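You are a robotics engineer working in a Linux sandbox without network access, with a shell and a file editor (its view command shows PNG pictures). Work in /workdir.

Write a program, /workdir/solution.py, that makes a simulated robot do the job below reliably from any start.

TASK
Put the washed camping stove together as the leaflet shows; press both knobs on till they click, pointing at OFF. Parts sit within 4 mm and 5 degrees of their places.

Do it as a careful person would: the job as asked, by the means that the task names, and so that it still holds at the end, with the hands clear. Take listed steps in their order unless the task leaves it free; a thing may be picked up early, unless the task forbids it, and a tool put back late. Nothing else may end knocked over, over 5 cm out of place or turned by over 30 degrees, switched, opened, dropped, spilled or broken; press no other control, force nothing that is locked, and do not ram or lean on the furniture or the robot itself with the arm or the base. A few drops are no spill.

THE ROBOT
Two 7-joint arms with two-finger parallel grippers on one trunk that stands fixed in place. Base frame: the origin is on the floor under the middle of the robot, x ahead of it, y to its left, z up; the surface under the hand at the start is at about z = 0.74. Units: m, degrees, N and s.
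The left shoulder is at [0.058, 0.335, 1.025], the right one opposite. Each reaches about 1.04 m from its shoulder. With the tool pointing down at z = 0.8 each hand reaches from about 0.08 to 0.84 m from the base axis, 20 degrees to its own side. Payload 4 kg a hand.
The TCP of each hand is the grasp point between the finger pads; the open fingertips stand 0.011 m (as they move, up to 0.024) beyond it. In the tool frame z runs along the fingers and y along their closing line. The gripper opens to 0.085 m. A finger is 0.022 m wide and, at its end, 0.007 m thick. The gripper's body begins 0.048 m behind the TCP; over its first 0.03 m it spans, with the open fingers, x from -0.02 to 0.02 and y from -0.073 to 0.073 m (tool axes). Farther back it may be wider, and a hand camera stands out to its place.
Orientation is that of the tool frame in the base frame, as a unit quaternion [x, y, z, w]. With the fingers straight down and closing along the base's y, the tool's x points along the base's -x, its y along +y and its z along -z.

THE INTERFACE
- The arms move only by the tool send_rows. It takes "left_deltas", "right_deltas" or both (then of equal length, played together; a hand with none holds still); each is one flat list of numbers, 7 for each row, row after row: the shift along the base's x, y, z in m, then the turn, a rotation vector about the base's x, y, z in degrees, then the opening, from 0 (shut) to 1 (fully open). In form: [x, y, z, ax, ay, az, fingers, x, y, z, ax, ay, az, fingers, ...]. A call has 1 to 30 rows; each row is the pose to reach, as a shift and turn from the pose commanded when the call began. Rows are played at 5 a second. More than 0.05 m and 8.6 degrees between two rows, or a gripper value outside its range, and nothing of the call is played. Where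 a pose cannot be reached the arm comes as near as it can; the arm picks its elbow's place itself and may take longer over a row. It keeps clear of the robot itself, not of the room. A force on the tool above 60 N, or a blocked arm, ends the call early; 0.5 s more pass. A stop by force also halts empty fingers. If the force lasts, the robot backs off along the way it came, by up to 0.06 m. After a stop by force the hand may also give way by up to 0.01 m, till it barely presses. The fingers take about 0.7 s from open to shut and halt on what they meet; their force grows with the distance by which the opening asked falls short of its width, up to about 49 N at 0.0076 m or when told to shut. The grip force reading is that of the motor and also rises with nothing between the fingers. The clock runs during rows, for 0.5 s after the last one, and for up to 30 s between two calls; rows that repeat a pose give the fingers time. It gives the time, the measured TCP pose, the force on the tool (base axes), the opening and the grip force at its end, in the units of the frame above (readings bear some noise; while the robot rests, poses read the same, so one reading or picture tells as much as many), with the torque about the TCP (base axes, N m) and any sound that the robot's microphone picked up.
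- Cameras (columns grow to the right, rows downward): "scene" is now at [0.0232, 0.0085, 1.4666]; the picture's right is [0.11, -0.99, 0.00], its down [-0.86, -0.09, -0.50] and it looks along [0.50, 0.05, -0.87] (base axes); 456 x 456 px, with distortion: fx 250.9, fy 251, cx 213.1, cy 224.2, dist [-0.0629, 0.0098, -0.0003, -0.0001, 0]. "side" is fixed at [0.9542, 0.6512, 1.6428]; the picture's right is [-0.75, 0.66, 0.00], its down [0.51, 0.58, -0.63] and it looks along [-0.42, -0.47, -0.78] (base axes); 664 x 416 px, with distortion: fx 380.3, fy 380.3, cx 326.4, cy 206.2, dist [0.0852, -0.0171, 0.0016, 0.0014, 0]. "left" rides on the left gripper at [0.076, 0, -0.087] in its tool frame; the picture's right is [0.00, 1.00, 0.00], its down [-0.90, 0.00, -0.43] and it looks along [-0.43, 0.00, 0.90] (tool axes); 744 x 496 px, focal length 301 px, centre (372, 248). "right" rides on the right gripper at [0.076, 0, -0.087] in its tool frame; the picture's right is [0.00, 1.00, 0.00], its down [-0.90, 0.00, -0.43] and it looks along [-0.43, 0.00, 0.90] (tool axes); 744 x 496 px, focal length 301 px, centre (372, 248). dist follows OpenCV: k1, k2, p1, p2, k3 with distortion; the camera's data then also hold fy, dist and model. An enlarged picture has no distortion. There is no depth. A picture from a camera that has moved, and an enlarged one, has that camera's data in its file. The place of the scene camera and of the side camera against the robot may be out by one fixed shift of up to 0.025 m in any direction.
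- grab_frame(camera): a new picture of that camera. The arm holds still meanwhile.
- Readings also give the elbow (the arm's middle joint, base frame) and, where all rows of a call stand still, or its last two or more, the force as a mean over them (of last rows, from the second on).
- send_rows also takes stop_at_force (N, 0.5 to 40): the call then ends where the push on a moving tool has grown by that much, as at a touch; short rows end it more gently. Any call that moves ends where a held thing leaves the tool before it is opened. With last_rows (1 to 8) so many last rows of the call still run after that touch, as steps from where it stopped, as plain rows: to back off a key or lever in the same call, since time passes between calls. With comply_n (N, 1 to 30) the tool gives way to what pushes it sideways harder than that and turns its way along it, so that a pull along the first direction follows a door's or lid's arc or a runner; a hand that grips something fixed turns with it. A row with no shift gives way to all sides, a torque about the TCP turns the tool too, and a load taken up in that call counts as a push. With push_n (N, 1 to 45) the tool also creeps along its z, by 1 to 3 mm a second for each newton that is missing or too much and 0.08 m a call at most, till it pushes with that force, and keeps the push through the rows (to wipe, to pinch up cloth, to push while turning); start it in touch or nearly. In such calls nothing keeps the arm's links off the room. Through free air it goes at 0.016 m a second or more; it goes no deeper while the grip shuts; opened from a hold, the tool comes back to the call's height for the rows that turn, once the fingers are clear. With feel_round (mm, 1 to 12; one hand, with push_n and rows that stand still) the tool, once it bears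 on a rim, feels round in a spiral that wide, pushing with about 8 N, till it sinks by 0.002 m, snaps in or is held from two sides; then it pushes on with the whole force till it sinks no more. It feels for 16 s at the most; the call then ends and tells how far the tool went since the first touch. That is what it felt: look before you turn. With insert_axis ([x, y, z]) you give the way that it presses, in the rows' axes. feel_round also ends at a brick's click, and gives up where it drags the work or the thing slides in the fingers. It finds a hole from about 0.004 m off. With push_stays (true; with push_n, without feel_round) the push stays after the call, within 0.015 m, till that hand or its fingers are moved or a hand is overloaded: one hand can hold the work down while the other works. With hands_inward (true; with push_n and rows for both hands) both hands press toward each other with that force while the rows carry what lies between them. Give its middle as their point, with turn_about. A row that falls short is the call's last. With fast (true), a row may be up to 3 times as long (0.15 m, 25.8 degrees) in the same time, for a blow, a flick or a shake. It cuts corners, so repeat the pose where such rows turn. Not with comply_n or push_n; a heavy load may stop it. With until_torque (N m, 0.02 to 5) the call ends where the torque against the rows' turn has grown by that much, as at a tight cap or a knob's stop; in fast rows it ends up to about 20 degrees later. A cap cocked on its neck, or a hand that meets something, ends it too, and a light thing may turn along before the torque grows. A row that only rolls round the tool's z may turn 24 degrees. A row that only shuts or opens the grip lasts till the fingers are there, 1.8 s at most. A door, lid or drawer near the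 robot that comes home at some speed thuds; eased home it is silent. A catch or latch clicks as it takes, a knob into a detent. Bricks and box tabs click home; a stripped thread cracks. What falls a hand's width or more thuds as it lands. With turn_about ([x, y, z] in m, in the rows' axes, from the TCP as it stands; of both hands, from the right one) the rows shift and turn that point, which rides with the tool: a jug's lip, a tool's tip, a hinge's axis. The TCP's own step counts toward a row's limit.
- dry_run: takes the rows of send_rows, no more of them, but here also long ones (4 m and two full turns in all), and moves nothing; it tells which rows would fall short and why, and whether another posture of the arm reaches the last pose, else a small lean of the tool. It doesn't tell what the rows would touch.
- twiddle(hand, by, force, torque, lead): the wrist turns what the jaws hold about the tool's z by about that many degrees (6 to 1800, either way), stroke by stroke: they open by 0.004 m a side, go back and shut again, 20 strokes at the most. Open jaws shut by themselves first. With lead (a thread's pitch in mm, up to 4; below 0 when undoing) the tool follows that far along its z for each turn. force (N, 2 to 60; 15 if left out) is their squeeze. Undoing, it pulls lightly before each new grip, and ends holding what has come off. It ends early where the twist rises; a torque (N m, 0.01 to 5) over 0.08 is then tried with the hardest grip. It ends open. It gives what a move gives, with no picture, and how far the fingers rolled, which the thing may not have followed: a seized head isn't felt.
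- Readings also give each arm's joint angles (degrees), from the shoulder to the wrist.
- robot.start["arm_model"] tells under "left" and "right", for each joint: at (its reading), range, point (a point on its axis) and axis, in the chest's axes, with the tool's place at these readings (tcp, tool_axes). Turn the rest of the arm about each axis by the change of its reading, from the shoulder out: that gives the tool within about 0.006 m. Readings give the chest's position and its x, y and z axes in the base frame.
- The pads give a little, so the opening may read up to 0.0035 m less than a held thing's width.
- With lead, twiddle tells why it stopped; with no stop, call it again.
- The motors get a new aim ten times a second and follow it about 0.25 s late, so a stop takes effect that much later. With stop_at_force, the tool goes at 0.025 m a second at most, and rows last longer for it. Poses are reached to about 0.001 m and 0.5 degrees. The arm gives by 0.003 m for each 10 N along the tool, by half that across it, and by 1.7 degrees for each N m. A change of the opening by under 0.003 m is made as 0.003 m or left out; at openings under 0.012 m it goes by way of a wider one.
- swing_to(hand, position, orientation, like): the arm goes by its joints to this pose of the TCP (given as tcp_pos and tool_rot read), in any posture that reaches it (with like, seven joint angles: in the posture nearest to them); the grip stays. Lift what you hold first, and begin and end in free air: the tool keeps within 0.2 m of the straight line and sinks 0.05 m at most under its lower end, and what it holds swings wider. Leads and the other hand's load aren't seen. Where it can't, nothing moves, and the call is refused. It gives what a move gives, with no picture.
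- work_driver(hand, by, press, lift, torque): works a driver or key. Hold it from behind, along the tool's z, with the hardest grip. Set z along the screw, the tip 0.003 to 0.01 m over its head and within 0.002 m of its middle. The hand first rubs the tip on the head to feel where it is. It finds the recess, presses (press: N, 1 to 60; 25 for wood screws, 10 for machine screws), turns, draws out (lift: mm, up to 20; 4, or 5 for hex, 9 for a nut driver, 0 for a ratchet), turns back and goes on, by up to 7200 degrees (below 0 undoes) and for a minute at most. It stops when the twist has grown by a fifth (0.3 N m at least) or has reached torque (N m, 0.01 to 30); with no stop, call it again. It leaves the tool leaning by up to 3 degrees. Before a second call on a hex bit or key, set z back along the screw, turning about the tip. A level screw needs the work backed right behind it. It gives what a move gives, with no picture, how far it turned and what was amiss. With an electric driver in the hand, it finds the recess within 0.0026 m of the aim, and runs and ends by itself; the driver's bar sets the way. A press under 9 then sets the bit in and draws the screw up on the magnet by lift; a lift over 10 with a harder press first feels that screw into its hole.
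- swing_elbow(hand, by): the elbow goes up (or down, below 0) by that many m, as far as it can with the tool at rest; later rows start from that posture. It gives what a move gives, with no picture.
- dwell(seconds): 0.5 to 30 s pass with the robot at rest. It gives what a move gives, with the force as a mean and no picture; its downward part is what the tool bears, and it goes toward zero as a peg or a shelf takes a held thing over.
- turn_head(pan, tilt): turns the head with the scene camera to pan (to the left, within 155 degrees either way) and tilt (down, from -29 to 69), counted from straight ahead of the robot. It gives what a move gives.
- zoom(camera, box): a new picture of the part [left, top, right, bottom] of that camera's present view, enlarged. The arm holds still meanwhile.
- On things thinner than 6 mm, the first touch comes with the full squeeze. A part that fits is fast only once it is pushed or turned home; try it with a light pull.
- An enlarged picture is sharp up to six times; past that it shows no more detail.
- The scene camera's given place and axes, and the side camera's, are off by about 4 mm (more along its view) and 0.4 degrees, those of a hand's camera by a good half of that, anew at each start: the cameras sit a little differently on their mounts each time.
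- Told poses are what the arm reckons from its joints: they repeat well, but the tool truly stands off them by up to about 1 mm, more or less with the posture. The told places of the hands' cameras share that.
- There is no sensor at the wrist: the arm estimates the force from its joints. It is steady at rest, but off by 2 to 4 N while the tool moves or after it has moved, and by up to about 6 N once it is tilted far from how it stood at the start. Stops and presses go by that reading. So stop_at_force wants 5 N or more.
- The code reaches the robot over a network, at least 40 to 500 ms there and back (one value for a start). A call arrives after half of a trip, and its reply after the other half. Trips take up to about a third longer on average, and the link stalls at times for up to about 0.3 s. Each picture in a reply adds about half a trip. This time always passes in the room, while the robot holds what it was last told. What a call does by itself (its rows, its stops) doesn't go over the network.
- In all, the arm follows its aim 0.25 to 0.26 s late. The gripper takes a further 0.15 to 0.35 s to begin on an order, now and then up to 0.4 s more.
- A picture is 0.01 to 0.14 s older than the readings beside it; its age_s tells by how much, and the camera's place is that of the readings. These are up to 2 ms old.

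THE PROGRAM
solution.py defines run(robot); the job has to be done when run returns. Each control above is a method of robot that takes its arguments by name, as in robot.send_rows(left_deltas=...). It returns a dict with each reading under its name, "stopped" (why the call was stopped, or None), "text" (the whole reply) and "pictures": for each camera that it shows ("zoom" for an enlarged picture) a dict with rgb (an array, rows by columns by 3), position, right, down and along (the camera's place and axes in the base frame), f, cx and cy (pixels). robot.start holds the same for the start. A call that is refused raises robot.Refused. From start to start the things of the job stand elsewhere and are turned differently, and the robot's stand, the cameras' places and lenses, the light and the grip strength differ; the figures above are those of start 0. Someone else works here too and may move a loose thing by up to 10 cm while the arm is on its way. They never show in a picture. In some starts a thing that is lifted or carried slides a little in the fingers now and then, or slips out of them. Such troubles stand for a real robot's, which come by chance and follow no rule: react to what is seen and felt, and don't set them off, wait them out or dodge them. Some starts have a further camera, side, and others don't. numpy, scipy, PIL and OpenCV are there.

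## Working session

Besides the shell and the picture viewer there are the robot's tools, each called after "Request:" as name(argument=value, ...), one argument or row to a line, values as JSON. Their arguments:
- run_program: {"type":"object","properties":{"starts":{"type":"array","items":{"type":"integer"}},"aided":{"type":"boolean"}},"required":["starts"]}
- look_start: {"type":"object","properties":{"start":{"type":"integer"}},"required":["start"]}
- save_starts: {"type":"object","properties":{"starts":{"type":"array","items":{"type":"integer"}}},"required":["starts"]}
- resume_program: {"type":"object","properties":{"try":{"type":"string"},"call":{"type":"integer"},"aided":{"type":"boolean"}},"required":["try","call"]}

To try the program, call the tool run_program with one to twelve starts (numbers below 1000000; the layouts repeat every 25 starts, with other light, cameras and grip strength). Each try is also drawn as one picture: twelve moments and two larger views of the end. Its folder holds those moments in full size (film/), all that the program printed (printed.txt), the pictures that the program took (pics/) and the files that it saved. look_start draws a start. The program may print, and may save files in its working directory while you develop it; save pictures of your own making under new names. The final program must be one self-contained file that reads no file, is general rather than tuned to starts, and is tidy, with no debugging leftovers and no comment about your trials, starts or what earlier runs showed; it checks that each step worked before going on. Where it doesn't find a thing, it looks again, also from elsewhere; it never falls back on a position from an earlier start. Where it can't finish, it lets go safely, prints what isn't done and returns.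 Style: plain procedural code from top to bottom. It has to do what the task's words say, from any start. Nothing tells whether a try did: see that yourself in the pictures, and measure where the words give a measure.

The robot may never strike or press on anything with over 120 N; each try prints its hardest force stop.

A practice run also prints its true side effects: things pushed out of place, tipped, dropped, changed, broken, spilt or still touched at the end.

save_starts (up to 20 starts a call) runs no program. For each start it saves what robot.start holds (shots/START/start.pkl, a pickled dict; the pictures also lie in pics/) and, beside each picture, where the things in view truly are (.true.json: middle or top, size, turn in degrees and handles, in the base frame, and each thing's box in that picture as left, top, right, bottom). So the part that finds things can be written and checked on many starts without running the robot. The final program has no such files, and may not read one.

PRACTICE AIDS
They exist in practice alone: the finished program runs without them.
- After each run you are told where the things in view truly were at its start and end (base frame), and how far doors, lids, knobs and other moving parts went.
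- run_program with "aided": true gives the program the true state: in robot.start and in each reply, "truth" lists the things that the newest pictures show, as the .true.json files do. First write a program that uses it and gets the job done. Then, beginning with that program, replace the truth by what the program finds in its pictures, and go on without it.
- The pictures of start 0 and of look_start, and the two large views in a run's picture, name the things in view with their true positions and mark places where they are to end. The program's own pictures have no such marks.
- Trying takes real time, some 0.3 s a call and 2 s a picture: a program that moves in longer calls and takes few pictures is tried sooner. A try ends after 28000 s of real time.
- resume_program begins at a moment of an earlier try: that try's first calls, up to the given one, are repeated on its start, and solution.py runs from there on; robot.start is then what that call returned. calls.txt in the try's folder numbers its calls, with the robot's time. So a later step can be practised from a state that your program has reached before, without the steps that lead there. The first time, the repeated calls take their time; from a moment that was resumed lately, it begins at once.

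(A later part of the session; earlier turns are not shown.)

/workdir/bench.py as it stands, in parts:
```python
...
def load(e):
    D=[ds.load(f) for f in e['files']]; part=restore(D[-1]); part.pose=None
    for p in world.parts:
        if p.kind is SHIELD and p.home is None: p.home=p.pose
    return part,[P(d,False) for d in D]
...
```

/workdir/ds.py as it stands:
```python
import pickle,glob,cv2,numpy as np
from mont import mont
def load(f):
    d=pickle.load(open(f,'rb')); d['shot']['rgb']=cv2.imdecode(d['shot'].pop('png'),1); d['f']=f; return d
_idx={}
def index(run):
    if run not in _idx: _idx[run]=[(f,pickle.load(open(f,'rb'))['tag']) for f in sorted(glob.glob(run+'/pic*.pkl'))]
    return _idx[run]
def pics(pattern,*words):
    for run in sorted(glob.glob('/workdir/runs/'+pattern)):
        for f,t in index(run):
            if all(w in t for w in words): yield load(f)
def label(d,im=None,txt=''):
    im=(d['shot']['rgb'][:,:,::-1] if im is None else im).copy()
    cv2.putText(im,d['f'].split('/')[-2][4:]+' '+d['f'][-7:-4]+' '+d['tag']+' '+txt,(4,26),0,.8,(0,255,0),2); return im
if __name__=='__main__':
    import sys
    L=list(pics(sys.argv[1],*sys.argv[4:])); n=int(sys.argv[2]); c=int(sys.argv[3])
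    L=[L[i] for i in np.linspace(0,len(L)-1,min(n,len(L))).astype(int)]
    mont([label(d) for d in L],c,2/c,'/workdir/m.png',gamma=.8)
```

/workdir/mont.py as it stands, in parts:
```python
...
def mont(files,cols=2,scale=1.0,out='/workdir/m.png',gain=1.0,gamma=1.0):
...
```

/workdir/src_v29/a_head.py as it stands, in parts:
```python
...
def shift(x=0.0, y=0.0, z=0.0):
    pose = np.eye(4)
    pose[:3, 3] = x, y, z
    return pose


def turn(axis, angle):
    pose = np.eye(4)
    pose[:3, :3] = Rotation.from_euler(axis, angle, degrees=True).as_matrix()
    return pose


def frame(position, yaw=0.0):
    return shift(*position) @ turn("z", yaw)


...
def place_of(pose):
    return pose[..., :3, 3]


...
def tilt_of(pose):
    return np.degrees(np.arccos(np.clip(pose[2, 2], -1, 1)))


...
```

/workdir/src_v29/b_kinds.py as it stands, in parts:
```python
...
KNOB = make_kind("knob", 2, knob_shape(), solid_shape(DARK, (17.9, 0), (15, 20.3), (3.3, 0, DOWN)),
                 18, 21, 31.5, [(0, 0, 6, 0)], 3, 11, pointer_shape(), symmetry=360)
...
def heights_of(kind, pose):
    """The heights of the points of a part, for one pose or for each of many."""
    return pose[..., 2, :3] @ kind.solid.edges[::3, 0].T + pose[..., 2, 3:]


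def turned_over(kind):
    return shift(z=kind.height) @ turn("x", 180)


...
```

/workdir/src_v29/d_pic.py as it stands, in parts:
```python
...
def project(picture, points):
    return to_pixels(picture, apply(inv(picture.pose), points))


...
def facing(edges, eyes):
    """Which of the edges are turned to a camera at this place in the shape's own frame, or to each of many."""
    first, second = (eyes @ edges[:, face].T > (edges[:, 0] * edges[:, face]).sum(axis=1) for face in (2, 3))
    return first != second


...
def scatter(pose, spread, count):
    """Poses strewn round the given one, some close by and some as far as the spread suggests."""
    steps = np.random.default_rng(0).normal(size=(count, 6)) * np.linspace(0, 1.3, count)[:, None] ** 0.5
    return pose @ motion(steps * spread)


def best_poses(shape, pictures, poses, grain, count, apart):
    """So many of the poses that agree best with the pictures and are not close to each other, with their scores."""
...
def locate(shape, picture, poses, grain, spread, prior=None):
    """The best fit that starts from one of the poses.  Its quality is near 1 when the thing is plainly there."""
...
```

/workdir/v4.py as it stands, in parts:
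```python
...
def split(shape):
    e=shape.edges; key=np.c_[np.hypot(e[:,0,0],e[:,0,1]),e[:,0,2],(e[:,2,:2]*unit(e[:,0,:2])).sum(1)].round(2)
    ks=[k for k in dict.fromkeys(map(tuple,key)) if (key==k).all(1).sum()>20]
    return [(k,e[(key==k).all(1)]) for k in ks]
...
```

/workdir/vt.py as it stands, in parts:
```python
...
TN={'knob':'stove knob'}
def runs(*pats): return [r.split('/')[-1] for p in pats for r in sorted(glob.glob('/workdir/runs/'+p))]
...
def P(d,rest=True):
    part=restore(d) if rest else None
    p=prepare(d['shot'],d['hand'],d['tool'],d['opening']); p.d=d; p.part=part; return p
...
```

```bash
cd /workdir && grep -n "" runs/030_start11/log.txt | sed -n '38,110p' | cut -c1-170 | grep -v "found"; cat mont.py
```

```text
38:  low #032 q0.91 (array([-0.9,  0.3, -0.4]), 'err [-0.2  0.2 -0.3] tilt 0.0/0')
39:  hand #033 q0.82 w 38.9 [-0.8 -0.2 -0.  -0.6 -0.4 -0.3] err [ 0.5  0.9 -0.2] tilt 0.8/1
40:  seat #034 q0.99 [-0.2  0.7  0. ]
41:  down in put_on_seat True [ 0.1  0.  -0.8] F [-0.2, 0.1, -0.4]
42:  check small_burner_body #035 q0.92 ok [ 0.2 -0.2 -0.8 -0.1 -0.3 -0. ] err [ 0.4  0.6 -0.8] tilt 0.3/0
43:-- call 110 large flame ring (left)
44:== large flame ring (left) t=168 ('left', 'lean 10', 'cost 1.3') 
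45:  low #036 q0.91 (array([1. , 2.7, 0.3]), 'err [1.1 0.7 0.3] tilt 0.0/0')
46:   [heard: thud ('thud') at 189.7 in play]
47:   STOPPED stopped in row 7 (left hand): the held thing left the tool; the commanded pose is now the measured one 189.7 [('left', array([523., 114., 880.]))]
48:The large flame ring (left): stopped in row 7 (left hand): the held thing left the tool; the commanded pose is now the measured one
49:-- call 122 large flame ring (left)
51:  tumbled large flame ring err [ 0.3  0.  -1.8] tilt 178.5/180
52:  confirm #041 q0.93 stands [-276.   18.  -63.] err [-0.5  1.  -5.1] tilt 0.4/180
53:-- call 134 large flame ring (left)
54:== large flame ring (left) t=218 ('left', 'lean 10', 'cost 1.8') 
55:  confirm #042 q0.90 stands [-275.   18.  -63.] err [ 0.4  0.2 -5.1] tilt 0.3/180
56:  low #042 q0.69 (array([ 0.8, -0.8, -0. ]), 'err [ 0.4  0.2 -5.1] tilt 0.3/180')
57:  hand #043 q0.70 w 57.8 [-0.  -0.  -1.3 -0.3  0.6  0. ] err [ 0.1 -0.2 -5. ] tilt 0.6/180
58:  seat #044 q0.94 [ 1.5 -0.2  0. ]
59:  down in put_on_seat True [ 0.3 -0.3  1. ] F [0.1, 1.9, 1.8]
60:  check large_flame_ring #045 q0.86 ok [-0.2 -0.1  0.1 -0.4 -1.4  0. ] err [-1.  -0.1 -5.9] tilt 1.5/180
61:-- call 149 small flame ring (right)
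62:== small flame ring (right) t=239 ('right', 'lean 10', 'cost 1.3') 
63:  low #046 q0.90 (array([-0.9,  0.9, -0.3]), 'err [ 0.3  0.7 -0.3] tilt 0.0/0')
64:  hand #047 q0.93 w 41.9 [ 0.1  0.1 -0.8 -0.  -0.2  0.3] err [-0.8  0.6 -0.4] tilt 0.3/0
65:  seat #048 q0.96 [-0.2  0.9  0. ]
66:  down in put_on_seat True [ 0.1  0.3 -0.8] F [-1.9, -0.8, 1.5]
67:  check small_flame_ring #049 q0.91 ok [ 0.4  0.2 -0.6 -0.1 -0.2 -0. ] err [ 0.5  0.2 -0.6] tilt 0.2/0
68:-- call 166 large burner cap (left)
69:== large burner cap (left) t=268 ('left', 'lean 10', 'cost 1.3') 
70:  low #050 q0.95 (array([-0.5, -1.1,  0.7]), 'err [0.6 0.7 1.1] tilt 0.0/0')
71:   STOPPED stopped in row 5 (left hand): the held thing left the tool; the commanded pose is now the measured one 285.8 [('left', array([551., 480., 859.]))]
72:The large burner cap (left): stopped in row 5 (left hand): the held thing left the tool; the commanded pose is now the measured one
73:-- call 176 large burner cap (left)
75:  tumbled large burner cap err [1.  1.2 0.1] tilt 0.3/0
76:  confirm #055 q0.94 stands [-168.  473.  -58.] err [1.  0.5 0.7] tilt 0.0/0
77:-- call 186 large burner cap (left)
78:== large burner cap (left) t=301 ('left', 'lean 10', 'cost 1.3') 
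79:  confirm #056 q0.95 stands [-169.  473.  -57.] err [0.4 0.6 1.3] tilt 0.0/0
80:  low #056 q0.95 (array([-0.6,  0.1,  0.7]), 'err [0.4 0.6 1.3] tilt 0.0/0')
81:  hand #057 q0.91 w 59.1 [-0.4 -0.1  0.   0.   0.3 -0.3] err [0.1 0.2 0.9] tilt 0.2/0
82:  seat #058 q0.85 [ 1.8 -0.6  0. ]
83:  down in put_on_seat True [ 0.8 -0.1  7.3] F [-1.2, 1.1, 0.2]
84:  hand #059 q0.90 w 59.1 [-0.5 -0.1  0.2 -0.1  0.6 -0.3] err [-0.1 -0.2  0.7] tilt 0.4/0
85:  seat #060 q0.87 [ 1.2 -0.   0. ]
86:  down in put_on_seat True [ 0.  -0.5  6.9] F [-0.8, 1.6, 1.6]
87:  hand #061 q0.91 w 59.1 [-0.5 -0.1  0.2 -0.1  0.9 -0.3] err [0.2 0.5 1.1] tilt 0.0/0
88:  seat #062 q0.86 [ 1.2 -0.2  0. ]
89:  down in put_on_seat True [ 1.1 -0.1 12.9] F [-1.1, 0.4, -0.2]
90:  hand #063 q0.91 w 59.1 [-0.5 -0.1  0.2  0.1  0.8 -0.3] err [ 0.1 -0.4  0.7] tilt 0.3/0
91:  seat #064 q0.82 [ 1.2 -0.2  0. ]
92:  down in put_on_seat True [0.7 0.1 6.7] F [1.1, 0.4, 0.3]
93:  hand #065 q0.90 w 59.1 [-0.5 -0.1  0.6  0.2  1.  -0.3] err [-0.1  0.6  0.7] tilt 0.1/0
94:  seat #066 q0.85 [0.5 0.5 0. ]
95:  down in put_on_seat True [ 1.  -0.1 12.9] F [-0.6, 0.3, 0.2]
96:  hand #067 q0.91 w 59.1 [-0.5 -0.1  0.6  0.4  1.2 -0.3] err [-0.1  0.3  0.6] tilt 0.2/0
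97:  seat #068 q0.85 [0.4 0.4 0. ]
98:  down in put_on_seat True [ 0.8 -0.4  7.1] F [-1.3, -0.3, 0.2]
99:The large burner cap (left): it does not go down on its seat
100:  down in put_on_table True [1.2 0.2 2.4] F [0.2, 1.6, 0.1]
101:-- call 245 large burner cap (left)
103:  tumbled large burner cap err [ 0.9  0.4 -0.4] tilt 1.0/0
104:  confirm #073 q0.95 stands [-166.  473.  -58.] err [0.9 0.2 0.8] tilt 0.0/0
105:  check large_flame_ring #075 q0.94 ok [ 0.3 -0.8  0.7  0.3 -0.1 -0. ] err [ 0.4  0.  -5.2] tilt 1.6/180
106:-- call 257 large burner cap (left)
107:== large burner cap (left) t=391 ('left', 'lean 10', 'cost 1.3') 
108:  confirm #076 q0.96 stands [-167.  473.  -57.] err [-0.   0.2  1.1] tilt 0.0/0
109:  low #076 q0.96 (array([-0.9, -0.1,  0.4]), 'err [-0.   0.2  1.1] tilt 0.0/0')
110:  hand #077 q0.91 w 59.7 [-0.2  0.2 -0.6  0.1 -0.1  0.2] err [-0.3 -0.6  1.5] tilt 0.0/0
#!/usr/bin/env python3
import sys,cv2,numpy as np,os
def mont(files,cols=2,scale=1.0,out='/workdir/m.png',gain=1.0,gamma=1.0):
    ims=[]
    for f in files:
        im=cv2.imread(f) if isinstance(f,str) else f
        if im is None: print('missing',f); continue
        if im.ndim==2: im=cv2.cvtColor(im,cv2.COLOR_GRAY2BGR)
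        im=cv2.resize(im,None,fx=scale,fy=scale,interpolation=cv2.INTER_AREA if scale<1 else cv2.INTER_CUBIC)
        if gamma!=1: im=(255*(im/255.)**gamma).astype(np.uint8)
        if isinstance(f,str): cv2.putText(im,os.path.basename(f)[:-4],(3,14),0,0.5,(0,255,0),1)
        ims.append(im)
    H=max(i.shape[0] for i in ims);W=max(i.shape[1] for i in ims)
    rows=(len(ims)+cols-1)//cols
    C=np.zeros((rows*H,cols*W,3),np.uint8)
    for k,i in enumerate(ims): C[k//cols*H:k//cols*H+i.shape[0],k%cols*W:k%cols*W+i.shape[1]]=i
    cv2.imwrite(out,C)
if __name__=='__main__':
    mont(sys.argv[4:],int(sys.argv[1]),float(sys.argv[2]),gamma=float(sys.argv[3]))
```

```bash
cd /workdir && cat b2.py b2r.py vt.py bench.py b1.py; python3 -c "
import pickle
d=pickle.load(open('runs/030_start11/pic041.pkl','rb'))
print([t for t in d['truth'] if 'flame' in t['name']])"
```

```text
import os; os.environ['OMP_NUM_THREADS']=os.environ['OPENBLAS_NUM_THREADS']='1'
from vt import *
from multiprocessing import Pool
cv2.setNumThreads(1)
def items(pats,words,step=1):
    out=[]
    for run in runs(*pats):
        for f,t in ds.index('/workdir/runs/'+run):
            if t.split()[0] in words and any(w in t for w in ('knob','cap','flame','body')): out.append(f)
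    return out[::step]
def one(f):
    d=ds.load(f); p=P(d); k=p.part.kind
    T=[t for t in d['truth'] if t['name']==TN.get(k.name,k.name)]
    if not T: return
    t=min(T,key=lambda t:norm(project(p,np.array([t['centre']])*1e3)[0]-p.size/2)); c=np.array(t['centre'])*1e3
    if norm(project(p,c[None])[0]-p.size/2)>70: return
    poses=np.array([frame(c,y)@turn('y',82 if k is KNOB and t['tilt']==90 else t['tilt'])@shift(z=-k.height/2) for y in range(0,360,5)])
    g=best_poses(k.solid,[p],poses,2,1,1)[0].pose
    spread=(3,3,3,6,6,0); m=shift(z=k.height/2); r=[]
    for guess in (g,g@turned_over(k)):
        fit=locate(k.solid,p,scatter(guess@m,spread,3000)@inv(m),1.2,spread,guess)
        r+=[fit.quality,facing(k.solid.edges,place_of(inv(fit.pose)@p.pose)).sum(),agreement(k.solid,p,fit.pose[None],1.2)[0]]
    return f[14:],k.name.split()[-1],t['tilt'],r
if __name__=='__main__':
    F=items(sys.argv[1].split(','),('confirm',))+items(('025*',),('look_closely',))
    with Pool(2) as p: R=[r for r in p.map(one,F) if r]
    pickle.dump(R,open('cache/flip.pkl','wb'))
import pickle,numpy as np
R=pickle.load(open('cache/flip.pkl','rb'))
for k in ('body','ring','cap','knob'):
  for nm,lo,hi in (('up',0,45),('side',45,135),('down',135,181)):
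    S=[r for r in R if r[1]==k and lo<=r[2]<hi]
    if not S: continue
    A=np.array([r[3] for r in S]); q1,n1,a1,q2,n2,a2=A.T
    s1,s2=2*q1-a1,2*q2-a2
    wr=lambda u,v,th:int((n1*(u-th)<n2*(v-th)).sum())
    print(k,nm,len(S),'q true %.2f min %.2f flip %.2f  n %.0f %.0f'%(q1.mean(),q1.min(),q2.mean(),n1.mean(),n2.mean()),'wrong: abs.4',wr(q1,q2,.4),'rel',[wr(q1,q2,f*np.maximum(q1,q2)) for f in (.5,.6,.7,.8,.9)],'share',[wr(s1,s2,f*np.maximum(s1,s2)) for f in (.4,.5,.6,.7,.8)],'q',int((q1<q2).sum()))
"""dev harness"""
import sys,os,time,pickle,glob
src=''.join(open('/workdir/src/'+f).read() for f in sorted(os.listdir('/workdir/src')) if f[0] in 'abcdefg' and f.endswith('.py'))
open('/tmp/all.py','w').write(src)
exec(compile(src,'/tmp/all.py','exec'))
import ds
from mont import mont
np.set_printoptions(suppress=True,precision=1,linewidth=200)
TN={'knob':'stove knob'}
def runs(*pats): return [r.split('/')[-1] for p in pats for r in sorted(glob.glob('/workdir/runs/'+p))]
def fresh():
    pairs = ([DRIP] * 2, BODIES, FLAMES, CAPS, [PAN] * 2, [KNOB] * 2, [SHIELD] * 2)
    world.parts = [Record(kind=kind, side=side, pose=None, home=None, last_seen=None, tries=0, done=False) for pair in pairs for kind, side in zip(pair, (1, -1))]
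    world.stove=None; world.leaflet_edges={1:320.,-1:320.}
def restore(d):
    s=d['state']; fresh(); world.camera={h:Record(**c) for h,c in s['camera'].items()}; world.stove=s['stove']; world.carried=None; world.table_edge=s.get('edge') or (world.stove is not None and world.stove[0,3]-283)
    for p,v in zip(world.parts,s['parts']): p.pose,p.home,p.done=v
    return None if s['part'] is None else world.parts[s['part']]
def P(d,rest=True):
    part=restore(d) if rest else None
    p=prepare(d['shot'],d['hand'],d['tool'],d['opening']); p.d=d; p.part=part; return p
def survey_pics(run):
    D=list(ds.pics(run,'overview'))[:12]; restore(D[-1]); fresh(); ps=[P(d,False) for d in D]
    for h in HANDS: world.camera[h].tint=np.percentile(np.concatenate([warmth_of(p.colour)[p.free>0] for p in ps if p.hand==h]),75)
    return ps
def tpose(kind,t): return frame(np.array(t['centre'])*1e3-[0,0,kind.height/2],t['yaw']+(45 if kind is PAN else 90))
def trues(kind,d): return [tpose(kind,t) for t in d['truth'] if t['name']==TN.get(kind.name,kind.name)]
def near(kind,d,pose):
    c=trues(kind,d); return min(c,key=lambda t:gap_between(t,pose)) if c else None
def true_stove(run):
    for d in ds.pics(run,'overview'):
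        for t in d['truth']:
            if t['name']=='camping stove': return frame((t['centre'][0]*1e3+16,t['centre'][1]*1e3,798))
def overlay(p,items,txt='',mask=True,r=1.2):
    im=p.d['shot']['rgb'][:,:,::-1].copy(); im=(255*(im/255.)**.7).astype(np.uint8)
    if mask:
        cs,_=cv2.findContours((p.free<.5).astype(np.uint8),cv2.RETR_LIST,cv2.CHAIN_APPROX_SIMPLE); cv2.drawContours(im,cs,-1,(255,255,0),1)
    for k,(shape,pose) in enumerate(items):
        e=moved(pose,shape.edges); e=e[facing(e,place_of(p.pose))]
        for u in project(p,e[:,0]):
            if np.all(np.abs(u)<5000): cv2.circle(im,(int(u[0]*16),int(u[1]*16)),int(r*16),[(255,0,255),(0,255,0),(0,255,255)][k%3],-1,cv2.LINE_AA,4)
    return ds.label(p.d,im,txt)
def curve_offsets(p,curves,pose,reach=1.0):
    out=[]
    for c in curves:
        e=moved(pose,c)
        if not (((place_of(p.pose)-e[:,0])*e[:,2]).sum(1)>0).any(): out.append(np.nan); continue
        _,_,o,t,_=edge_offsets(p,e,reach); out.append(np.median(o[t>.3]) if (t>.3).sum()>1 else np.nan)
    return out
def snap(f):
    fresh(); s=pickle.load(open(f,'rb'))
    for p,v in zip(world.parts,s.pop('parts')): vars(p).update(v)
    vars(world).update(s)
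from vt import *
import re
def episodes(pats=('020*','025*','026*')):
    out=[]
    for run in runs(*pats):
        R='runs/'+run; idx=ds.index('/workdir/'+R); log=open(R+'/log.txt').read()
        ns=[int(n) for n in re.findall(r'DROP.*?#(\d+)' if run[:3]=='020' else r'found #(\d+)',log)]
        last=None
        for n in ns:
            if not all(idx[k][1].startswith('look_down_on') for k in (n-2,n-1,n)): continue
            d=pickle.load(open(idx[n][0],'rb')); s=d['state']
            if s['part'] is None: continue
            fresh(); kind=world.parts[s['part']].kind
            known=[p[0] for i,p in enumerate(s['parts']) if p[0] is not None and i!=s['part'] and world.parts[i].kind is kind]
            T=[t for k in (n,n-1,n-2) for t in pickle.load(open(idx[k][0],'rb'))['truth'] if t['name']==TN.get(kind.name,kind.name)]
            T=[t for t in T if all(norm(middle_of(kind,q)-np.array(t['centre'])*1e3)>8 for q in known)]
            if not T or T[0]['centre'][2]<.7: continue
            c=np.array(T[0]['centre'])*1e3
            if last is not None and norm(c-last)<3: continue
            last=c
            cams=[pickle.load(open(idx[k][0],'rb')) for k in (n-2,n)]
            spot=np.mean([place_of(x['tool']@shift(*CAMERA_PLACE)) for x in cams],axis=0)
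            out.append(dict(run=run,n=n,files=[idx[k][0] for k in (n-2,n-1,n)],kind=kind.name,c=c,tilt=T[0]['tilt'],spot=np.r_[spot[:2],740]))
    return out
def load(e):
    D=[ds.load(f) for f in e['files']]; part=restore(D[-1]); part.pose=None
    for p in world.parts:
        if p.kind is SHIELD and p.home is None: p.home=p.pose
    return part,[P(d,False) for d in D]
if __name__=='__main__':
    E=episodes(); pickle.dump(E,open('cache/eps.pkl','wb')); print(len(E))
    import collections
    print(collections.Counter((e['kind'].split()[-1],'table' if e['c'][2]<792 else 'stove',0 if e['tilt']<3 else 180 if e['tilt']>170 else 90 if 80<e['tilt']<100 else 30) for e in E))
    print(np.round(sorted(norm(e['c'][:2]-e['spot'][:2]) for e in E)))
import os; os.environ['OMP_NUM_THREADS']=os.environ['OPENBLAS_NUM_THREADS']='1'
import bench,vt
from bench import *
from multiprocessing import Pool
cv2.setNumThreads(1)
E=[e for e in pickle.load(open('cache/eps.pkl','rb')) if norm(e['c'][:2]-e['spot'][:2])<170 and not(e['kind']=='wind shield' and e['tilt']<3)]
def one(e):
    part,ps=load(e); t=time.process_time(); last=[]
    bp=vt.best_poses
    def spy(*a): r=bp(*a); last[:]=r; return r
    vt.best_poses=spy
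    find_tumbled(part.kind,ps,landings(part.kind,e['spot'],55)); vt.best_poses=bp
    f=last[0]; err=middle_of(part.kind,f.pose)-e['c']; tl=tilt_of(f.pose)
    ok=norm(err)<7 and min(abs(tl-e['tilt']),abs(180-tl-e['tilt']))<15
    return ok,abs(tl-e['tilt'])<15 or part.kind is SHIELD,f.score,err,tl,time.process_time()-t,place_of(inv(world.stove)@f.pose)
if __name__=='__main__':
    with Pool(2) as p: R=p.map(one,E)
    for e,r in zip(E,R):
        if not r[0]: print(e['run'],e['n'],e['kind'],'tilt',e['tilt'],'z %.0f'%e['c'][2],'d %.0f'%norm(e['c'][:2]-e['spot'][:2]),'-> s%.2f'%r[2],r[3].round(),'tilt %.0f'%r[4],r[6].round())
    print(len(E),'ok',sum(r[0] for r in R),'flip ok',sum(r[0] and r[1] for r in R),'cpu %.1f'%np.mean([r[5] for r in R]))
    print('true scores',np.percentile([r[2] for r in R if r[0]],(0,5,10,25,50)).round(2).tolist())
[{'name': 'large flame ring', 'centre': [0.449, 0.017, 0.748], 'size': [0.058, 0.058, 0.016], 'yaw': 53.0, 'tilt': 180, 'foot_top_z': [0.74, 0.756]}, {'name': 'small flame ring', 'centre': [0.526, -0.14, 0.748], 'size': [0.042, 0.042, 0.016], 'yaw': -28.0, 'tilt': 0, 'foot_top_z': [0.74, 0.756]}]
```

```bash
cd /workdir && cat > b2.py <<'E'
import os; os.environ['OMP_NUM_THREADS']=os.environ['OPENBLAS_NUM_THREADS']='1'
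from vt import *
from multiprocessing import Pool
cv2.setNumThreads(1)
def items(pats,words,step=1):
    out=[]
    for run in runs(*pats):
        for f,t in ds.index('/workdir/runs/'+run):
            if t.split()[0] in words and any(w in t for w in ('knob','cap','flame','body')): out.append(f)
    return out[::step]
def one(f):
    d=ds.load(f); p=P(d); k=p.part.kind
    T=[t for t in d['truth'] or [] if t['name']==TN.get(k.name,k.name)]
    if not T: return
    t=min(T,key=lambda t:norm(project(p,np.array([t['centre']])*1e3)[0]-p.size/2)); c=np.array(t['centre'])*1e3
    if norm(project(p,c[None])[0]-p.size/2)>70: return
    poses=np.array([frame(c,y)@turn('y',82 if k is KNOB and t['tilt']==90 else t['tilt'])@shift(z=-k.height/2) for y in range(0,360,5)])
    g=best_poses(k.solid,[p],poses,2,1,1)[0].pose
    spread=(3,3,3,6,6,0); m=shift(z=k.height/2); r=[]
    for guess in (g,g@turned_over(k)):
        fit=locate(k.solid,p,scatter(guess@m,spread,3000)@inv(m),1.2,spread,guess)
        r+=[fit.quality,facing(k.solid.edges,place_of(inv(fit.pose)@p.pose)).sum(),heights_of(k,fit.pose).min()-t.get('foot_top_z',[.74])[0]*1e3,tilt_of(fit.pose)]
    return f[14:],k.name.split()[-1],t['tilt'],r,norm(c-place_of(p.pose))
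if __name__=='__main__':
    F=items(sys.argv[1].split(','),('confirm',))
    with Pool(2) as p: R=[r for r in p.map(one,F) if r]
    pickle.dump(R,open('cache/flip.pkl','wb'))
E
cat > b2r.py <<'E'
import pickle,numpy as np
R=pickle.load(open('cache/flip.pkl','rb'))
np.set_printoptions(suppress=True,precision=2,linewidth=200)
for k in ('body','ring','cap','knob'):
  for nm,lo,hi in (('up',0,45),('side',45,135),('down',135,181)):
   for far in (0,1):
    S=[r for r in R if r[1]==k and lo<=r[2]<hi and (r[4]>220)==far]
    if not S: continue
    A=np.array([r[3] for r in S]); q1,n1,z1,t1,q2,n2,z2,t2=A.T
    th=.63*np.maximum(q1,q2)
    print(k,nm,'far' if far else 'near',len(S),'q',np.percentile(q1,(0,10,50)),np.percentile(q2,(50,90,100)),'n %.0f %.0f'%(n1.mean(),n2.mean()),'z',np.percentile(z1,(0,10,50,90,100)).round(1),np.percentile(z2,(0,10,50,90,100)).round(1),'wrong',int((n1*(q1-th)<n2*(q2-th)).sum()))
E
time python3 b2.py '020*,025*,026*,030*' && python3 b2r.py
```

```text
body up near 9 q [0.87 0.87 0.91] [0.76 0.85 0.92] n 138 106 z [-2.5 -2.2 -1.7 -0.6 -0.3] [-6.2 -3.8 -1.5 -1.  -0.6] wrong 0
body up far 9 q [0.92 0.92 0.94] [0.82 0.89 0.9 ] n 140 109 z [-5.4 -4.  -3.  -1.5 -1.5] [-9.1 -6.3 -4.1 -1.   1.1] wrong 0
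body down near 2 q [0.85 0.85 0.86] [0.57 0.58 0.58] n 121 153 z [-1.5 -1.   0.9  2.9  3.3] [-0.8 -0.3  1.5  3.3  3.8] wrong 0
body down far 2 q [0.88 0.88 0.89] [0.69 0.7  0.7 ] n 112 146 z [-4.4 -4.1 -2.8 -1.4 -1.1] [-3.4 -2.7 -0.2  2.4  3.1] wrong 0
ring up near 35 q [0.75 0.76 0.83] [0.6  0.64 0.66] n 106 135 z [-5.  -2.5 -0.   0.6  0.9] [-5.7 -4.7 -3.5  2.   5.7] wrong 0
ring up far 38 q [0.48 0.58 0.8 ] [0.55 0.6  0.69] n 110 141 z [-6.1 -1.9  0.4  0.8  1.1] [-6.7 -6.2 -3.8  1.6  5.7] wrong 0
ring side near 1 q [0.82 0.82 0.82] [0.51 0.51 0.51] n 107 137 z [1.4 1.4 1.4 1.4 1.4] [1.2 1.2 1.2 1.2 1.2] wrong 0
ring side far 1 q [0.79 0.79 0.79] [0.62 0.62 0.62] n 111 141 z [-0.1 -0.1 -0.1 -0.1 -0.1] [-0.3 -0.3 -0.3 -0.3 -0.3] wrong 0
ring down near 3 q [0.81 0.82 0.84] [0.83 0.89 0.9 ] n 152 126 z [-4.2 -3.6 -1.  -0.5 -0.3] [-6.4 -6.1 -5.1 -2.7 -2.1] wrong 1
ring down far 3 q [0.81 0.82 0.86] [0.91 0.92 0.93] n 152 126 z [-6.9 -5.5  0.2  0.3  0.3] [-4.9 -4.8 -4.6 -2.  -1.4] wrong 1
cap up near 33 q [0.9  0.95 0.97] [0.82 0.88 0.9 ] n 87 112 z [-3.2 -2.6 -1.6  0.1 11.4] [ 0.6  1.1  2.1  5.4 10.5] wrong 1
cap up far 36 q [0.89 0.94 0.97] [0.78 0.81 0.84] n 85 110 z [-3.8 -3.1 -2.1 -0.4 17.4] [-0.8  0.1  1.4  4.5 12.8] wrong 0
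cap side near 1 q [0.97 0.97 0.97] [0.85 0.85 0.85] n 85 110 z [3.7 3.7 3.7 3.7 3.7] [3.6 3.6 3.6 3.6 3.6] wrong 0
cap side far 1 q [0.85 0.85 0.85] [0.75 0.75 0.75] n 87 112 z [4.1 4.1 4.1 4.1 4.1] [4. 4. 4. 4. 4.] wrong 0
cap down near 32 q [0.78 0.83 0.87] [0.93 0.97 0.99] n 104 80 z [-3.5 -3.  -1.1  1.3  1.5] [-7.7 -6.9 -5.4 -3.9 -0.6] wrong 9
cap down far 10 q [0.94 0.94 0.95] [0.99 0.99 0.99] n 96 69 z [-2.9 -2.9 -2.3 -2.1 -1.8] [-7.1 -7.  -6.5 -6.2 -6.2] wrong 0
knob up near 14 q [0.53 0.73 0.89] [0.65 0.69 0.71] n 65 78 z [-4.2 -2.1 -1.7  0.   1.3] [-5.7 -4.6 -1.9 -0.7  0. ] wrong 0
knob up far 15 q [0.73 0.83 0.89] [0.73 0.77 0.78] n 66 79 z [-4.5 -4.1 -3.8 -2.5 -2. ] [-5.5 -5.4 -3.6 -1.6 -1. ] wrong 0
knob side near 10 q [0.02 0.56 0.83] [0.59 0.68 0.92] n 67 81 z [-4.  -1.6  1.1  3.5  4.3] [-3.2 -1.4  5.2  6.5  6.9] wrong 2
knob side far 21 q [0.51 0.74 0.8 ] [0.64 0.79 0.85] n 74 77 z [-5.9 -3.7 -1.1  4.1  4.9] [-3.1 -2.4  0.8  4.9  6.2] wrong 3
knob down near 7 q [0.86 0.87 0.88] [0.63 0.69 0.7 ] n 82 67 z [0.7 0.8 1.  1.7 2.1] [-0.2  0.   0.8  2.6  2.7] wrong 0
knob down far 10 q [0.79 0.8  0.85] [0.51 0.59 0.61] n 81 64 z [1.6 2.3 2.7 3.  3.3] [-2.5 -2.2 -1.4 -0.4 -0.4] wrong 0
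real	0m45.896s
user	1m13.918s
sys	0m6.856s
```

```bash
cd /workdir && cat > /tmp/v.py <<'E'
import sys; sys.path.insert(0,'/workdir')
from vt import *
R=pickle.load(open('cache/flip.pkl','rb'))
S=[r for r in R if r[1]=='ring' and r[4]>220 and (r[2]>45 or r[3][0]<.62)]
ims=[]
for r in S[:9]:
    f='/workdir/runs/'+r[0]; d=ds.load(f); p=P(d); k=p.part.kind
    im=(255*(d['shot']['rgb'][:,:,::-1]/255.)**.8).astype(np.uint8); h,w=im.shape[:2]
    im=cv2.resize(im[:,w//2-h//2:w//2+h//2],(400,400)); cv2.putText(im,'%s %d q%.2f/%.2f'%(r[0][:-4],r[2],r[3][0],r[3][4]),(3,14),0,.45,(0,255,0),1); ims.append(im)
mont(ims,3)
E
python3 /tmp/v.py
```

```text
(no output)
```

View /workdir/m.png

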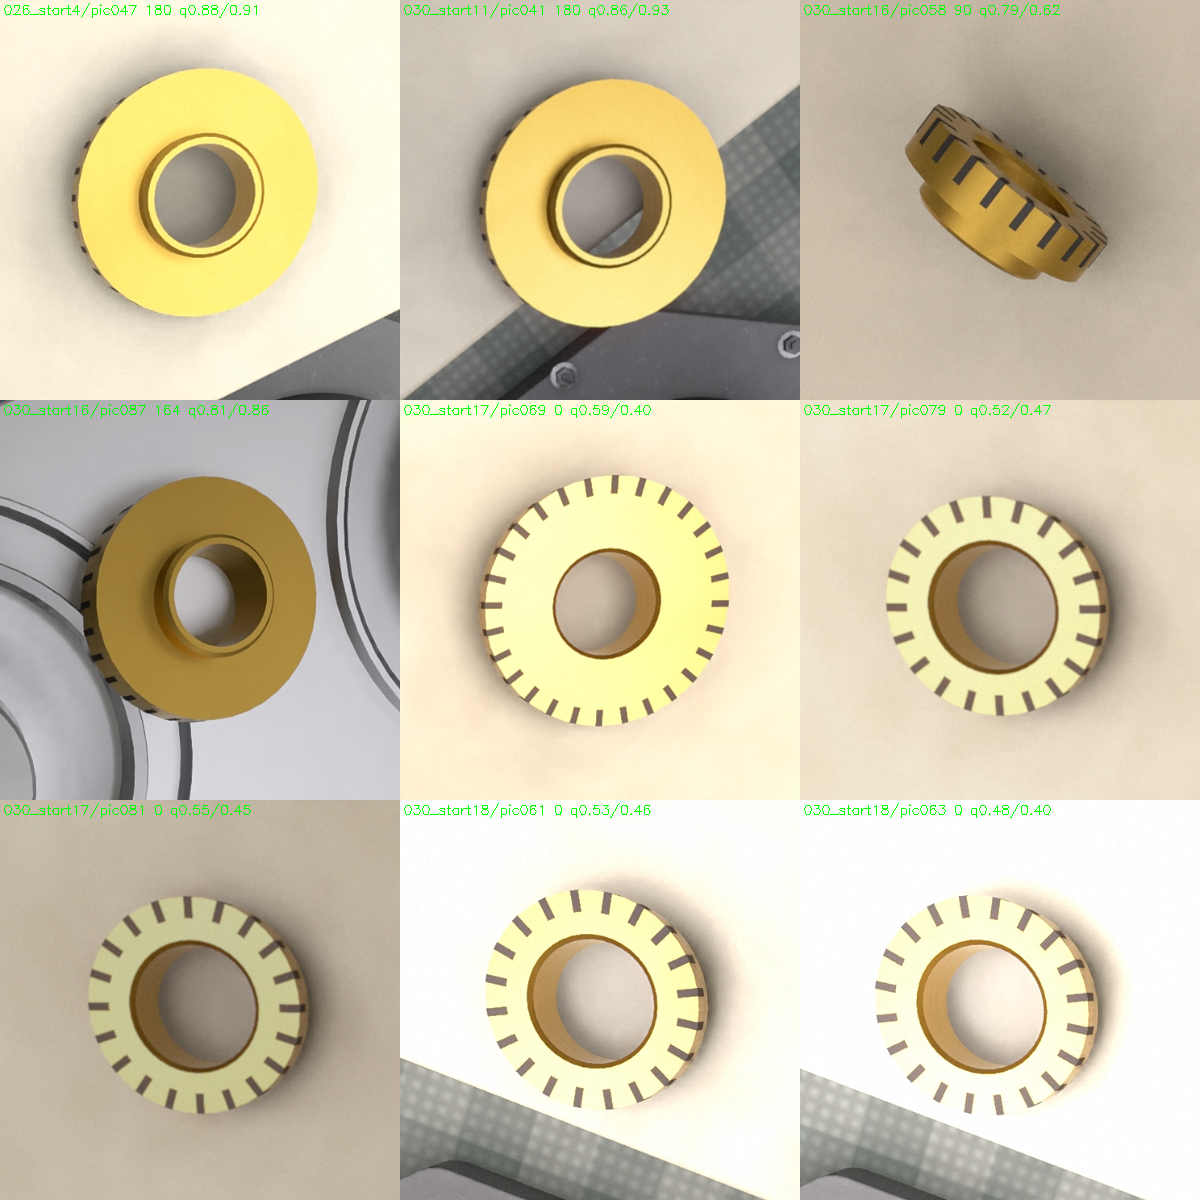

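```bash
cd /workdir && for s in 10 13 17 16; do echo "## $s"; grep -h -B3 -A1 SHORT runs/030_start$s/log.txt | grep -E "SHORT|==|SWING" | sed 's/hand out of reach, approached as far as the arm can//; s/(1 is at the shoulder)//' | cut -c1-260 | head -7; done; echo; grep -n "" runs/030_start19/log.txt | grep -E "stove T|STOPPED|SHORT|SWING|==|The |down in|heard" | sed -n '22,75p' | cut -c1-190
```

```text
## 10
== knob (left) t=553 ('left', 'lean 35', 'cost 42.6') TILT 176 goal 75
   SHORT ['left : row 14 (row 14: joint 4 at its end ; short by 0.007 m and 2.0 degrees)'] [('left', [51.3, 73.2, 10.2, 2.3, -8.7, 104.8, -106.8], array([ 508., -216.,  913.]))]
   SHORT ['left : row 1 (row 1: joint 4 at its end ; short by 0.009 m and 3.0 degrees)'] [('left', [51.6, 73.5, 10.5, 1.7, -8.4, 105.2, -106.2], array([ 507., -216.,  913.]))]
   SHORT ['left : row 8 (row 8: joint 4 at its end ; short by 0.017 m and 0.0 degrees)'] [('left', [51.6, 72.7, 11.0, 1.8, -8.8, 105.6, -106.1], array([ 507., -215.,  923.]))]
   SHORT ['left : row 1 (row 1: joint 4 at its end ; short by 0.012 m and 1.0 degrees)'] [('left', [51.8, 71.8, 12.4, 2.3, -10.0, 105.7, -106.0], array([ 506., -215.,  930.]))]
## 13
== knob (right) t=728 ('right', 'lean 35', 'cost 32.1') TILT 175 goal 75
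   SHORT ['right : row 7 (row 7: joint 4 at its end ; short by 0.007 m and 3.0 degrees)'] [('right', [49.8, 73.8, -4.4, 3.4, 11.6, 102.0, 95.1], array([548., 192., 905.]))]
   SHORT ['right : row 1 (row 1: joint 4 at its end ; short by 0.008 m and 4.0 degrees)'] [('right', [49.9, 74.1, -4.4, 1.3, 11.5, 103.6, 95.0], array([547., 192., 912.]))]
   SHORT ['right : row 8 (row 8: joint 4 at its end ; short by 0.018 m and 0.0 degrees)'] [('right', [49.8, 73.1, -3.9, 1.4, 10.9, 104.1, 95.1], array([546., 192., 924.]))]
   SHORT ['right : row 1 (row 1: joint 4 at its end ; short by 0.013 m and 1.0 degrees)'] [('right', [49.8, 72.9, -3.9, 1.1, 10.9, 104.7, 95.2], array([545., 190., 928.]))]
== wind shield (left) t=1042 ('left', 'lean 35', 'cost 9.9') TILT 90 goal 0
   SHORT ["left : row 9 (row 9: the arm would meet the robot's body; short by 0.006 m and 0.0 degrees)"] [('left', [75.4, 86.1, 14.1, 113.5, 51.1, 66.9, -95.8], array([370., 306., 763.]))]
## 17
== large flame ring (left) t=226 ('right', 'lean 15', 'cost 28.4') TILT 177 goal 75
   SHORT ['right : row 11 (row 11: joint 4 at its end ; short by 0.009 m and 6.0 degrees)'] [('right', [46.3, 75.7, -10.2, 1.1, 13.9, 113.8, 26.2], array([525., 133., 899.]))]
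   SHORT ['right : row 1 (row 1: joint 4 at its end ; short by 0.006 m and 4.0 degrees)'] [('right', [46.3, 75.7, -10.2, 1.2, 13.9, 113.7, 26.2], array([525., 133., 899.]))]
## 16
== wind shield (left) t=1253 ('left', 'lean 30', 'cost 9.5') TILT 90 goal 0
   SHORT ["left : row 8 (row 8: the arm would meet the robot's body; short by 0.006 m and 0.0 degrees)"] [('left', [65.4, 82.6, -8.7, 113.5, 54.2, 87.8, -108.2], array([318., 276., 782.]))]
== wind shield (left) t=1263 ('left', 'lean 30', 'cost 9.5') TILT 90 goal 0
   SHORT ["left : row 8 (row 8: the arm would meet the robot's body; short by 0.006 m and 0.0 degrees)"] [('left', [65.2, 82.6, -8.9, 113.5, 54.3, 88.0, -107.9], array([318., 276., 782.]))]
== wind shield (left) t=1270 ('left', 'lean 30', 'cost 9.5') TILT 90 goal 0
   SHORT ["left : row 8 (row 8: the arm would meet the robot's body; short by 0.008 m and 0.0 degrees)"] [('left', [65.5, 82.5, -8.6, 113.4, 54.0, 87.9, -107.6], array([318., 275., 784.]))]
== wind shield (left) t=1278 ('left', 'lean 30', 'cost 9.5') TILT 90 goal 0

79:== large burner cap (left) t=306 ('left', 'lean 15', 'cost 2.1') 
84:  down in put_on_seat True [ 0.4 -0.3  0.8] F [0.1, 0.9, 2.8]
87:== small burner cap (right) t=329 ('right', 'lean 20', 'cost 3.0') 
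89:   STOPPED stopped in row 5 (right hand): the held thing left the tool; the commanded pose is now the measured one 346.8 [('right', array([ 519., -379.,  871.]))]
90:The small burner cap (right): stopped in row 5 (right hand): the held thing left the tool; the commanded pose is now the measured one
96:== small burner cap (right) t=362 ('right', 'lean 20', 'cost 23.9') TILT 171 goal 75
99:== small burner cap (right) t=368 ('right', 'lean 0', 'cost 0.3') 
102:== small burner cap (right) t=374 ('right', 'lean 20', 'cost 24.2') TILT 171 goal 75
105:  down in put_on_table True [ 0.7 -0.1 -0.6] F [-1.6, 2.6, 4.1]
111:== small burner cap (right) t=424 ('right', 'lean 0', 'cost 10.5') TILT 91 goal 40
114:   STOPPED stopped in row 6 (right hand): the held thing left the tool; the commanded pose is now the measured one 441.2 [('right', array([ 565., -248.,  781.]))]
115:The small burner cap (right): stopped in row 6 (right hand): the held thing left the tool; the commanded pose is now the measured one
121:== small burner cap (right) t=459 ('right', 'lean 20', 'cost 3.0') 
126:  down in put_on_seat True [-0.1  0.3  0.6] F [-0.2, -0.1, 1.8]
129:== pan support (left) t=482 ('left', 'lean 10', 'cost 1.8') 
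133:  down in put_on_seat True [-0.1  0.1  0.4] F [-1.4, 3.1, -0.4]
136:== pan support (right) t=512 ('right', 'lean 15', 'cost 2.6') 
140:  down in put_on_seat True [0.7 0.2 0.8] F [0.0, 0.9, 0.8]
143:== knob (left) t=544 ('left', 'lean 0', 'cost 1.2') 
145:   [heard: thud ('thud') at 565.2 in rise]
147:The knob (left): the held thing left the tool
153:== knob (left) t=596 ('left', 'lean 0', 'cost 1.1') 
158:  down in put_on_seat True [ 0.1 -0.   9. ] F [0.1, 1.4, -0.5]
161:  down in put_on_seat True [-0.1 -0.2  8.9] F [-0.4, 1.7, 2.1]
164:  down in put_on_seat True [-0.2  0.3  1.1] F [0.3, 1.2, 2.7]
166:  down in press_knob True [ 0.3 -0.5  0.1] F [0.0, -0.4, 0.9]
167:   [heard: snap ('snap') at 658.4 in play]
171:== knob (right) t=661 ('left', 'lean 5', 'cost 1.0') 
173:   [heard: thud ('thud') at 673.3 in rise]
175:The knob (right): the held thing left the tool
181:== knob (right) t=711 ('left', 'lean 10', 'cost 5.3') TILT 89 goal 0
183:The knob (right): it is not where it was
190:stove True (array([774.2,  49.8, 798. ]), np.float64(-0.02), np.float64(-283.3)) [np.float32(0.22), np.float32(0.2)]
193:== knob (right) t=794 ('left', 'lean 10', 'cost 5.6') 
196:== knob (right) t=809 None TILT 176 goal None
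197:The knob (right): no hand can take it where it lies
203:== knob (right) t=842 ('left', 'lean 0', 'cost 1.1') TILT 3 goal 0
206:   [heard: pop ('pop') at 853.9 in play]
207:  down in put_on_table True [ 0.2 -0.   3.5] F [1.5, -0.6, 1.7]
216:The pan support (right) is out of place.
217:The small burner cap (right) is out of place.
223:== pan support (right) t=905 ('right', 'lean 15', 'cost 2.3') TILT 1 goal 0
226:  down in put_on_table True [ 0.9 -0.5  2.9] F [-0.2, 1.6, -0.6]
236:== small burner cap (right) t=956 ('right', 'lean 20', 'cost 3.0') TILT 8 goal 0
239:  down in put_on_table True [0.2 0.7 0.9] F [0.7, 2.8, 3.9]
246:The small flame ring (right) is out of place.
252:== small flame ring (right) t=1008 ('left', 'lean 30', 'cost 6.2') TILT 6 goal 0
255:  down in put_on_table True [ 0.5 -0.1  1.5] F [-1.2, 1.2, 0.4]
262:The small burner body (right) is out of place.
268:== small burner body (right) t=1077 ('right', 'lean 20', 'cost 3.2') TILT 2 goal 0
271:  down in put_on_table True [-0.1  0.8 -0.8] F [-0.8, 1.4, 2.5]
278:== small burner body (right) t=1116 ('right', 'lean 20', 'cost 3.2') 
283:  down in put_on_seat True [0.5 0.4 0.8] F [-1.9, 1.1, 4.2]
286:== small flame ring (right) t=1142 ('left', 'lean 25', 'cost 4.7') 
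```

```bash
cd /workdir && grep -n "" runs/030_start19/log.txt | sed -n '176,232p' | grep -v found | cut -c1-170; grep -n "stove T" runs/030_start19/log.txt
```

```text
176:-- call 409 knob (right)
178:  tumbled knob err [-0.6  0.1  0.7] yaw -99.2 tilt 89.1/90
179:  confirm #115 q0.85 stray [-172.  -31.  -40.] err [-0.   0.1  2.7] yaw -103.4 tilt 88.8/90
180:-- call 422 knob (right)
181:== knob (right) t=711 ('left', 'lean 10', 'cost 5.3') TILT 89 goal 0
182:  confirm #116 q0.01 stray [-192.  -39.  -38.] err [-0.1 -0.4  3.8] yaw -79.2 tilt 89.1/90
183:The knob (right): it is not where it was
184:-- call 428 knob (right)
186:  tumbled knob err [-0.7 -0.3 -3.3] yaw -174.5 tilt 13.3/90
187:  confirm #121 q0.59 stray [-180.  -35.  -57.] err [ 4.  -2.7 -5.1] yaw -173.6 tilt 19.8/90
188:  tumbled knob err [-0.6 -0.9 -4.6] yaw -174.8 tilt 9.7/90
189:  confirm #123 q0.58 stray [-181.  -34.  -58.] err [ 2.7 -0.3 -6. ] yaw -174.1 tilt 10.4/90
190:stove True (array([774.2,  49.8, 798. ]), np.float64(-0.02), np.float64(-283.3)) [np.float32(0.22), np.float32(0.2)]
192:-- call 464 knob (right)
193:== knob (right) t=794 ('left', 'lean 10', 'cost 5.6') 
194:  confirm #136 q0.61 stray [-181.  -36.  -39.] err [ 1.1 -1.6 -7.7] yaw 159.8 tilt 176.2/90
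195:  low #136 q0.61 (array([-0.9,  1.2, 18.8]), 'err [ 1.1 -1.6 -7.7] yaw 159.8 tilt 176.2/90')
196:== knob (right) t=809 None TILT 176 goal None
197:The knob (right): no hand can take it where it lies
198:-- call 469 knob (right)
200:  tumbled knob err [-0.3 -0.7  6.6] yaw -101.8 tilt 3.5/0
201:  confirm #141 q0.91 stray [-105.   32.    4.] err [-0.7 -0.9  1.2] yaw -102.0 tilt 3.4/0
202:-- call 482 knob (right)
203:== knob (right) t=842 ('left', 'lean 0', 'cost 1.1') TILT 3 goal 0
204:  confirm #142 q0.91 stray [-104.   31.    4.] err [ 0.3 -1.2  1.4] yaw -101.9 tilt 2.7/0
205:  low #142 q0.64 (array([ 0.5, -0.5,  0.2]), 'err [ 0.3 -1.2  1.4] yaw -101.9 tilt 2.7/0')
206:   [heard: pop ('pop') at 853.9 in play]
207:  down in put_on_table True [ 0.2 -0.   3.5] F [1.5, -0.6, 1.7]
208:-- call 494 knob (right)
210:  tumbled knob err [ 0.1 -1.4  3.1] yaw -4.6 tilt 0.5/0
211:  confirm #147 q0.97 stands [-204.  319.  -58.] err [-0.6 -0.7  0.4] yaw -0.3 tilt 0.0/0
212:  check pan_support #149 q0.87 BAD [-0.9  3.9  0.1 -0.3 -0.   0. ] err [1.3 0.9 0.8] yaw 0.1 tilt 0.6/0
213:  check small_burner_cap #150 q0.96 BAD [-3.5  2.9  0.3  0.1 -1.1  0. ] err [0.9 1.5 1.3] tilt 0.5/0
214:  check pan_support #152 q0.83 BAD [-1.3  3.7 -0.1 -0.3 -0.1 -0.1] err [1.1 0.5 0.6] yaw -0.1 tilt 0.7/0
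215:  check small_burner_cap #153 q0.91 BAD [-3.7  2.5 -0.2  0.5 -0.9 -0. ] err [0.7 1.1 0.9] tilt 0.2/0
216:The pan support (right) is out of place.
217:The small burner cap (right) is out of place.
218:-- call 513 pan support (right)
220:  tumbled pan support err [ 0.4 -1.8  6.3] yaw 1.7 tilt 2.1/0
221:  confirm #158 q0.79 stray [ -2. -91.   3.] err [1.1 0.  2.7] yaw 0.1 tilt 0.6/0
222:-- call 522 pan support (right)
223:== pan support (right) t=905 ('right', 'lean 15', 'cost 2.3') TILT 1 goal 0
224:  confirm #159 q0.82 stray [ -4. -91.   3.] err [-0.3  0.3  3. ] yaw 0.1 tilt 0.8/0
225:  low #159 q0.82 (array([-1.6,  0.3,  0.3]), 'err [-0.3  0.3  3. ] yaw 0.1 tilt 0.8/0')
226:  down in put_on_table True [ 0.9 -0.5  2.9] F [-0.2, 1.6, -0.6]
227:-- call 534 pan support (right)
229:  tumbled pan support err [1.1 0.  0.5] yaw 0.4 tilt 0.9/0
230:  confirm #164 q0.91 stands [-201. -301.  -58.] err [1.1 0.2 0. ] yaw 0.1 tilt 0.0/0
231:-- call 543 small burner cap (right)
3:stove True (array([774.2,  49.8, 798. ]), np.float64(-0.02), np.float64(-283.0)) [np.float32(0.22), np.float32(0.21)]
190:stove True (array([774.2,  49.8, 798. ]), np.float64(-0.02), np.float64(-283.3)) [np.float32(0.22), np.float32(0.2)]
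406:stove True (array([770.4,  51.3, 798. ]), np.float64(-0.15), np.float64(-279.0)) [np.float32(0.22), np.float32(0.21)]
489:stove True (array([740.1,  61.7, 798. ]), np.float64(-9.03), np.float64(-229.3)) [np.float32(0.22), np.float32(0.21)]
491:stove True (array([740.1,  61.7, 798. ]), np.float64(-9.03), np.float64(-228.7)) [np.float32(0.22), np.float32(0.21)]
493:stove True (array([740.1,  61.7, 798. ]), np.float64(-9.03), np.float64(-229.5)) [np.float32(0.22), np.float32(0.2)]
```

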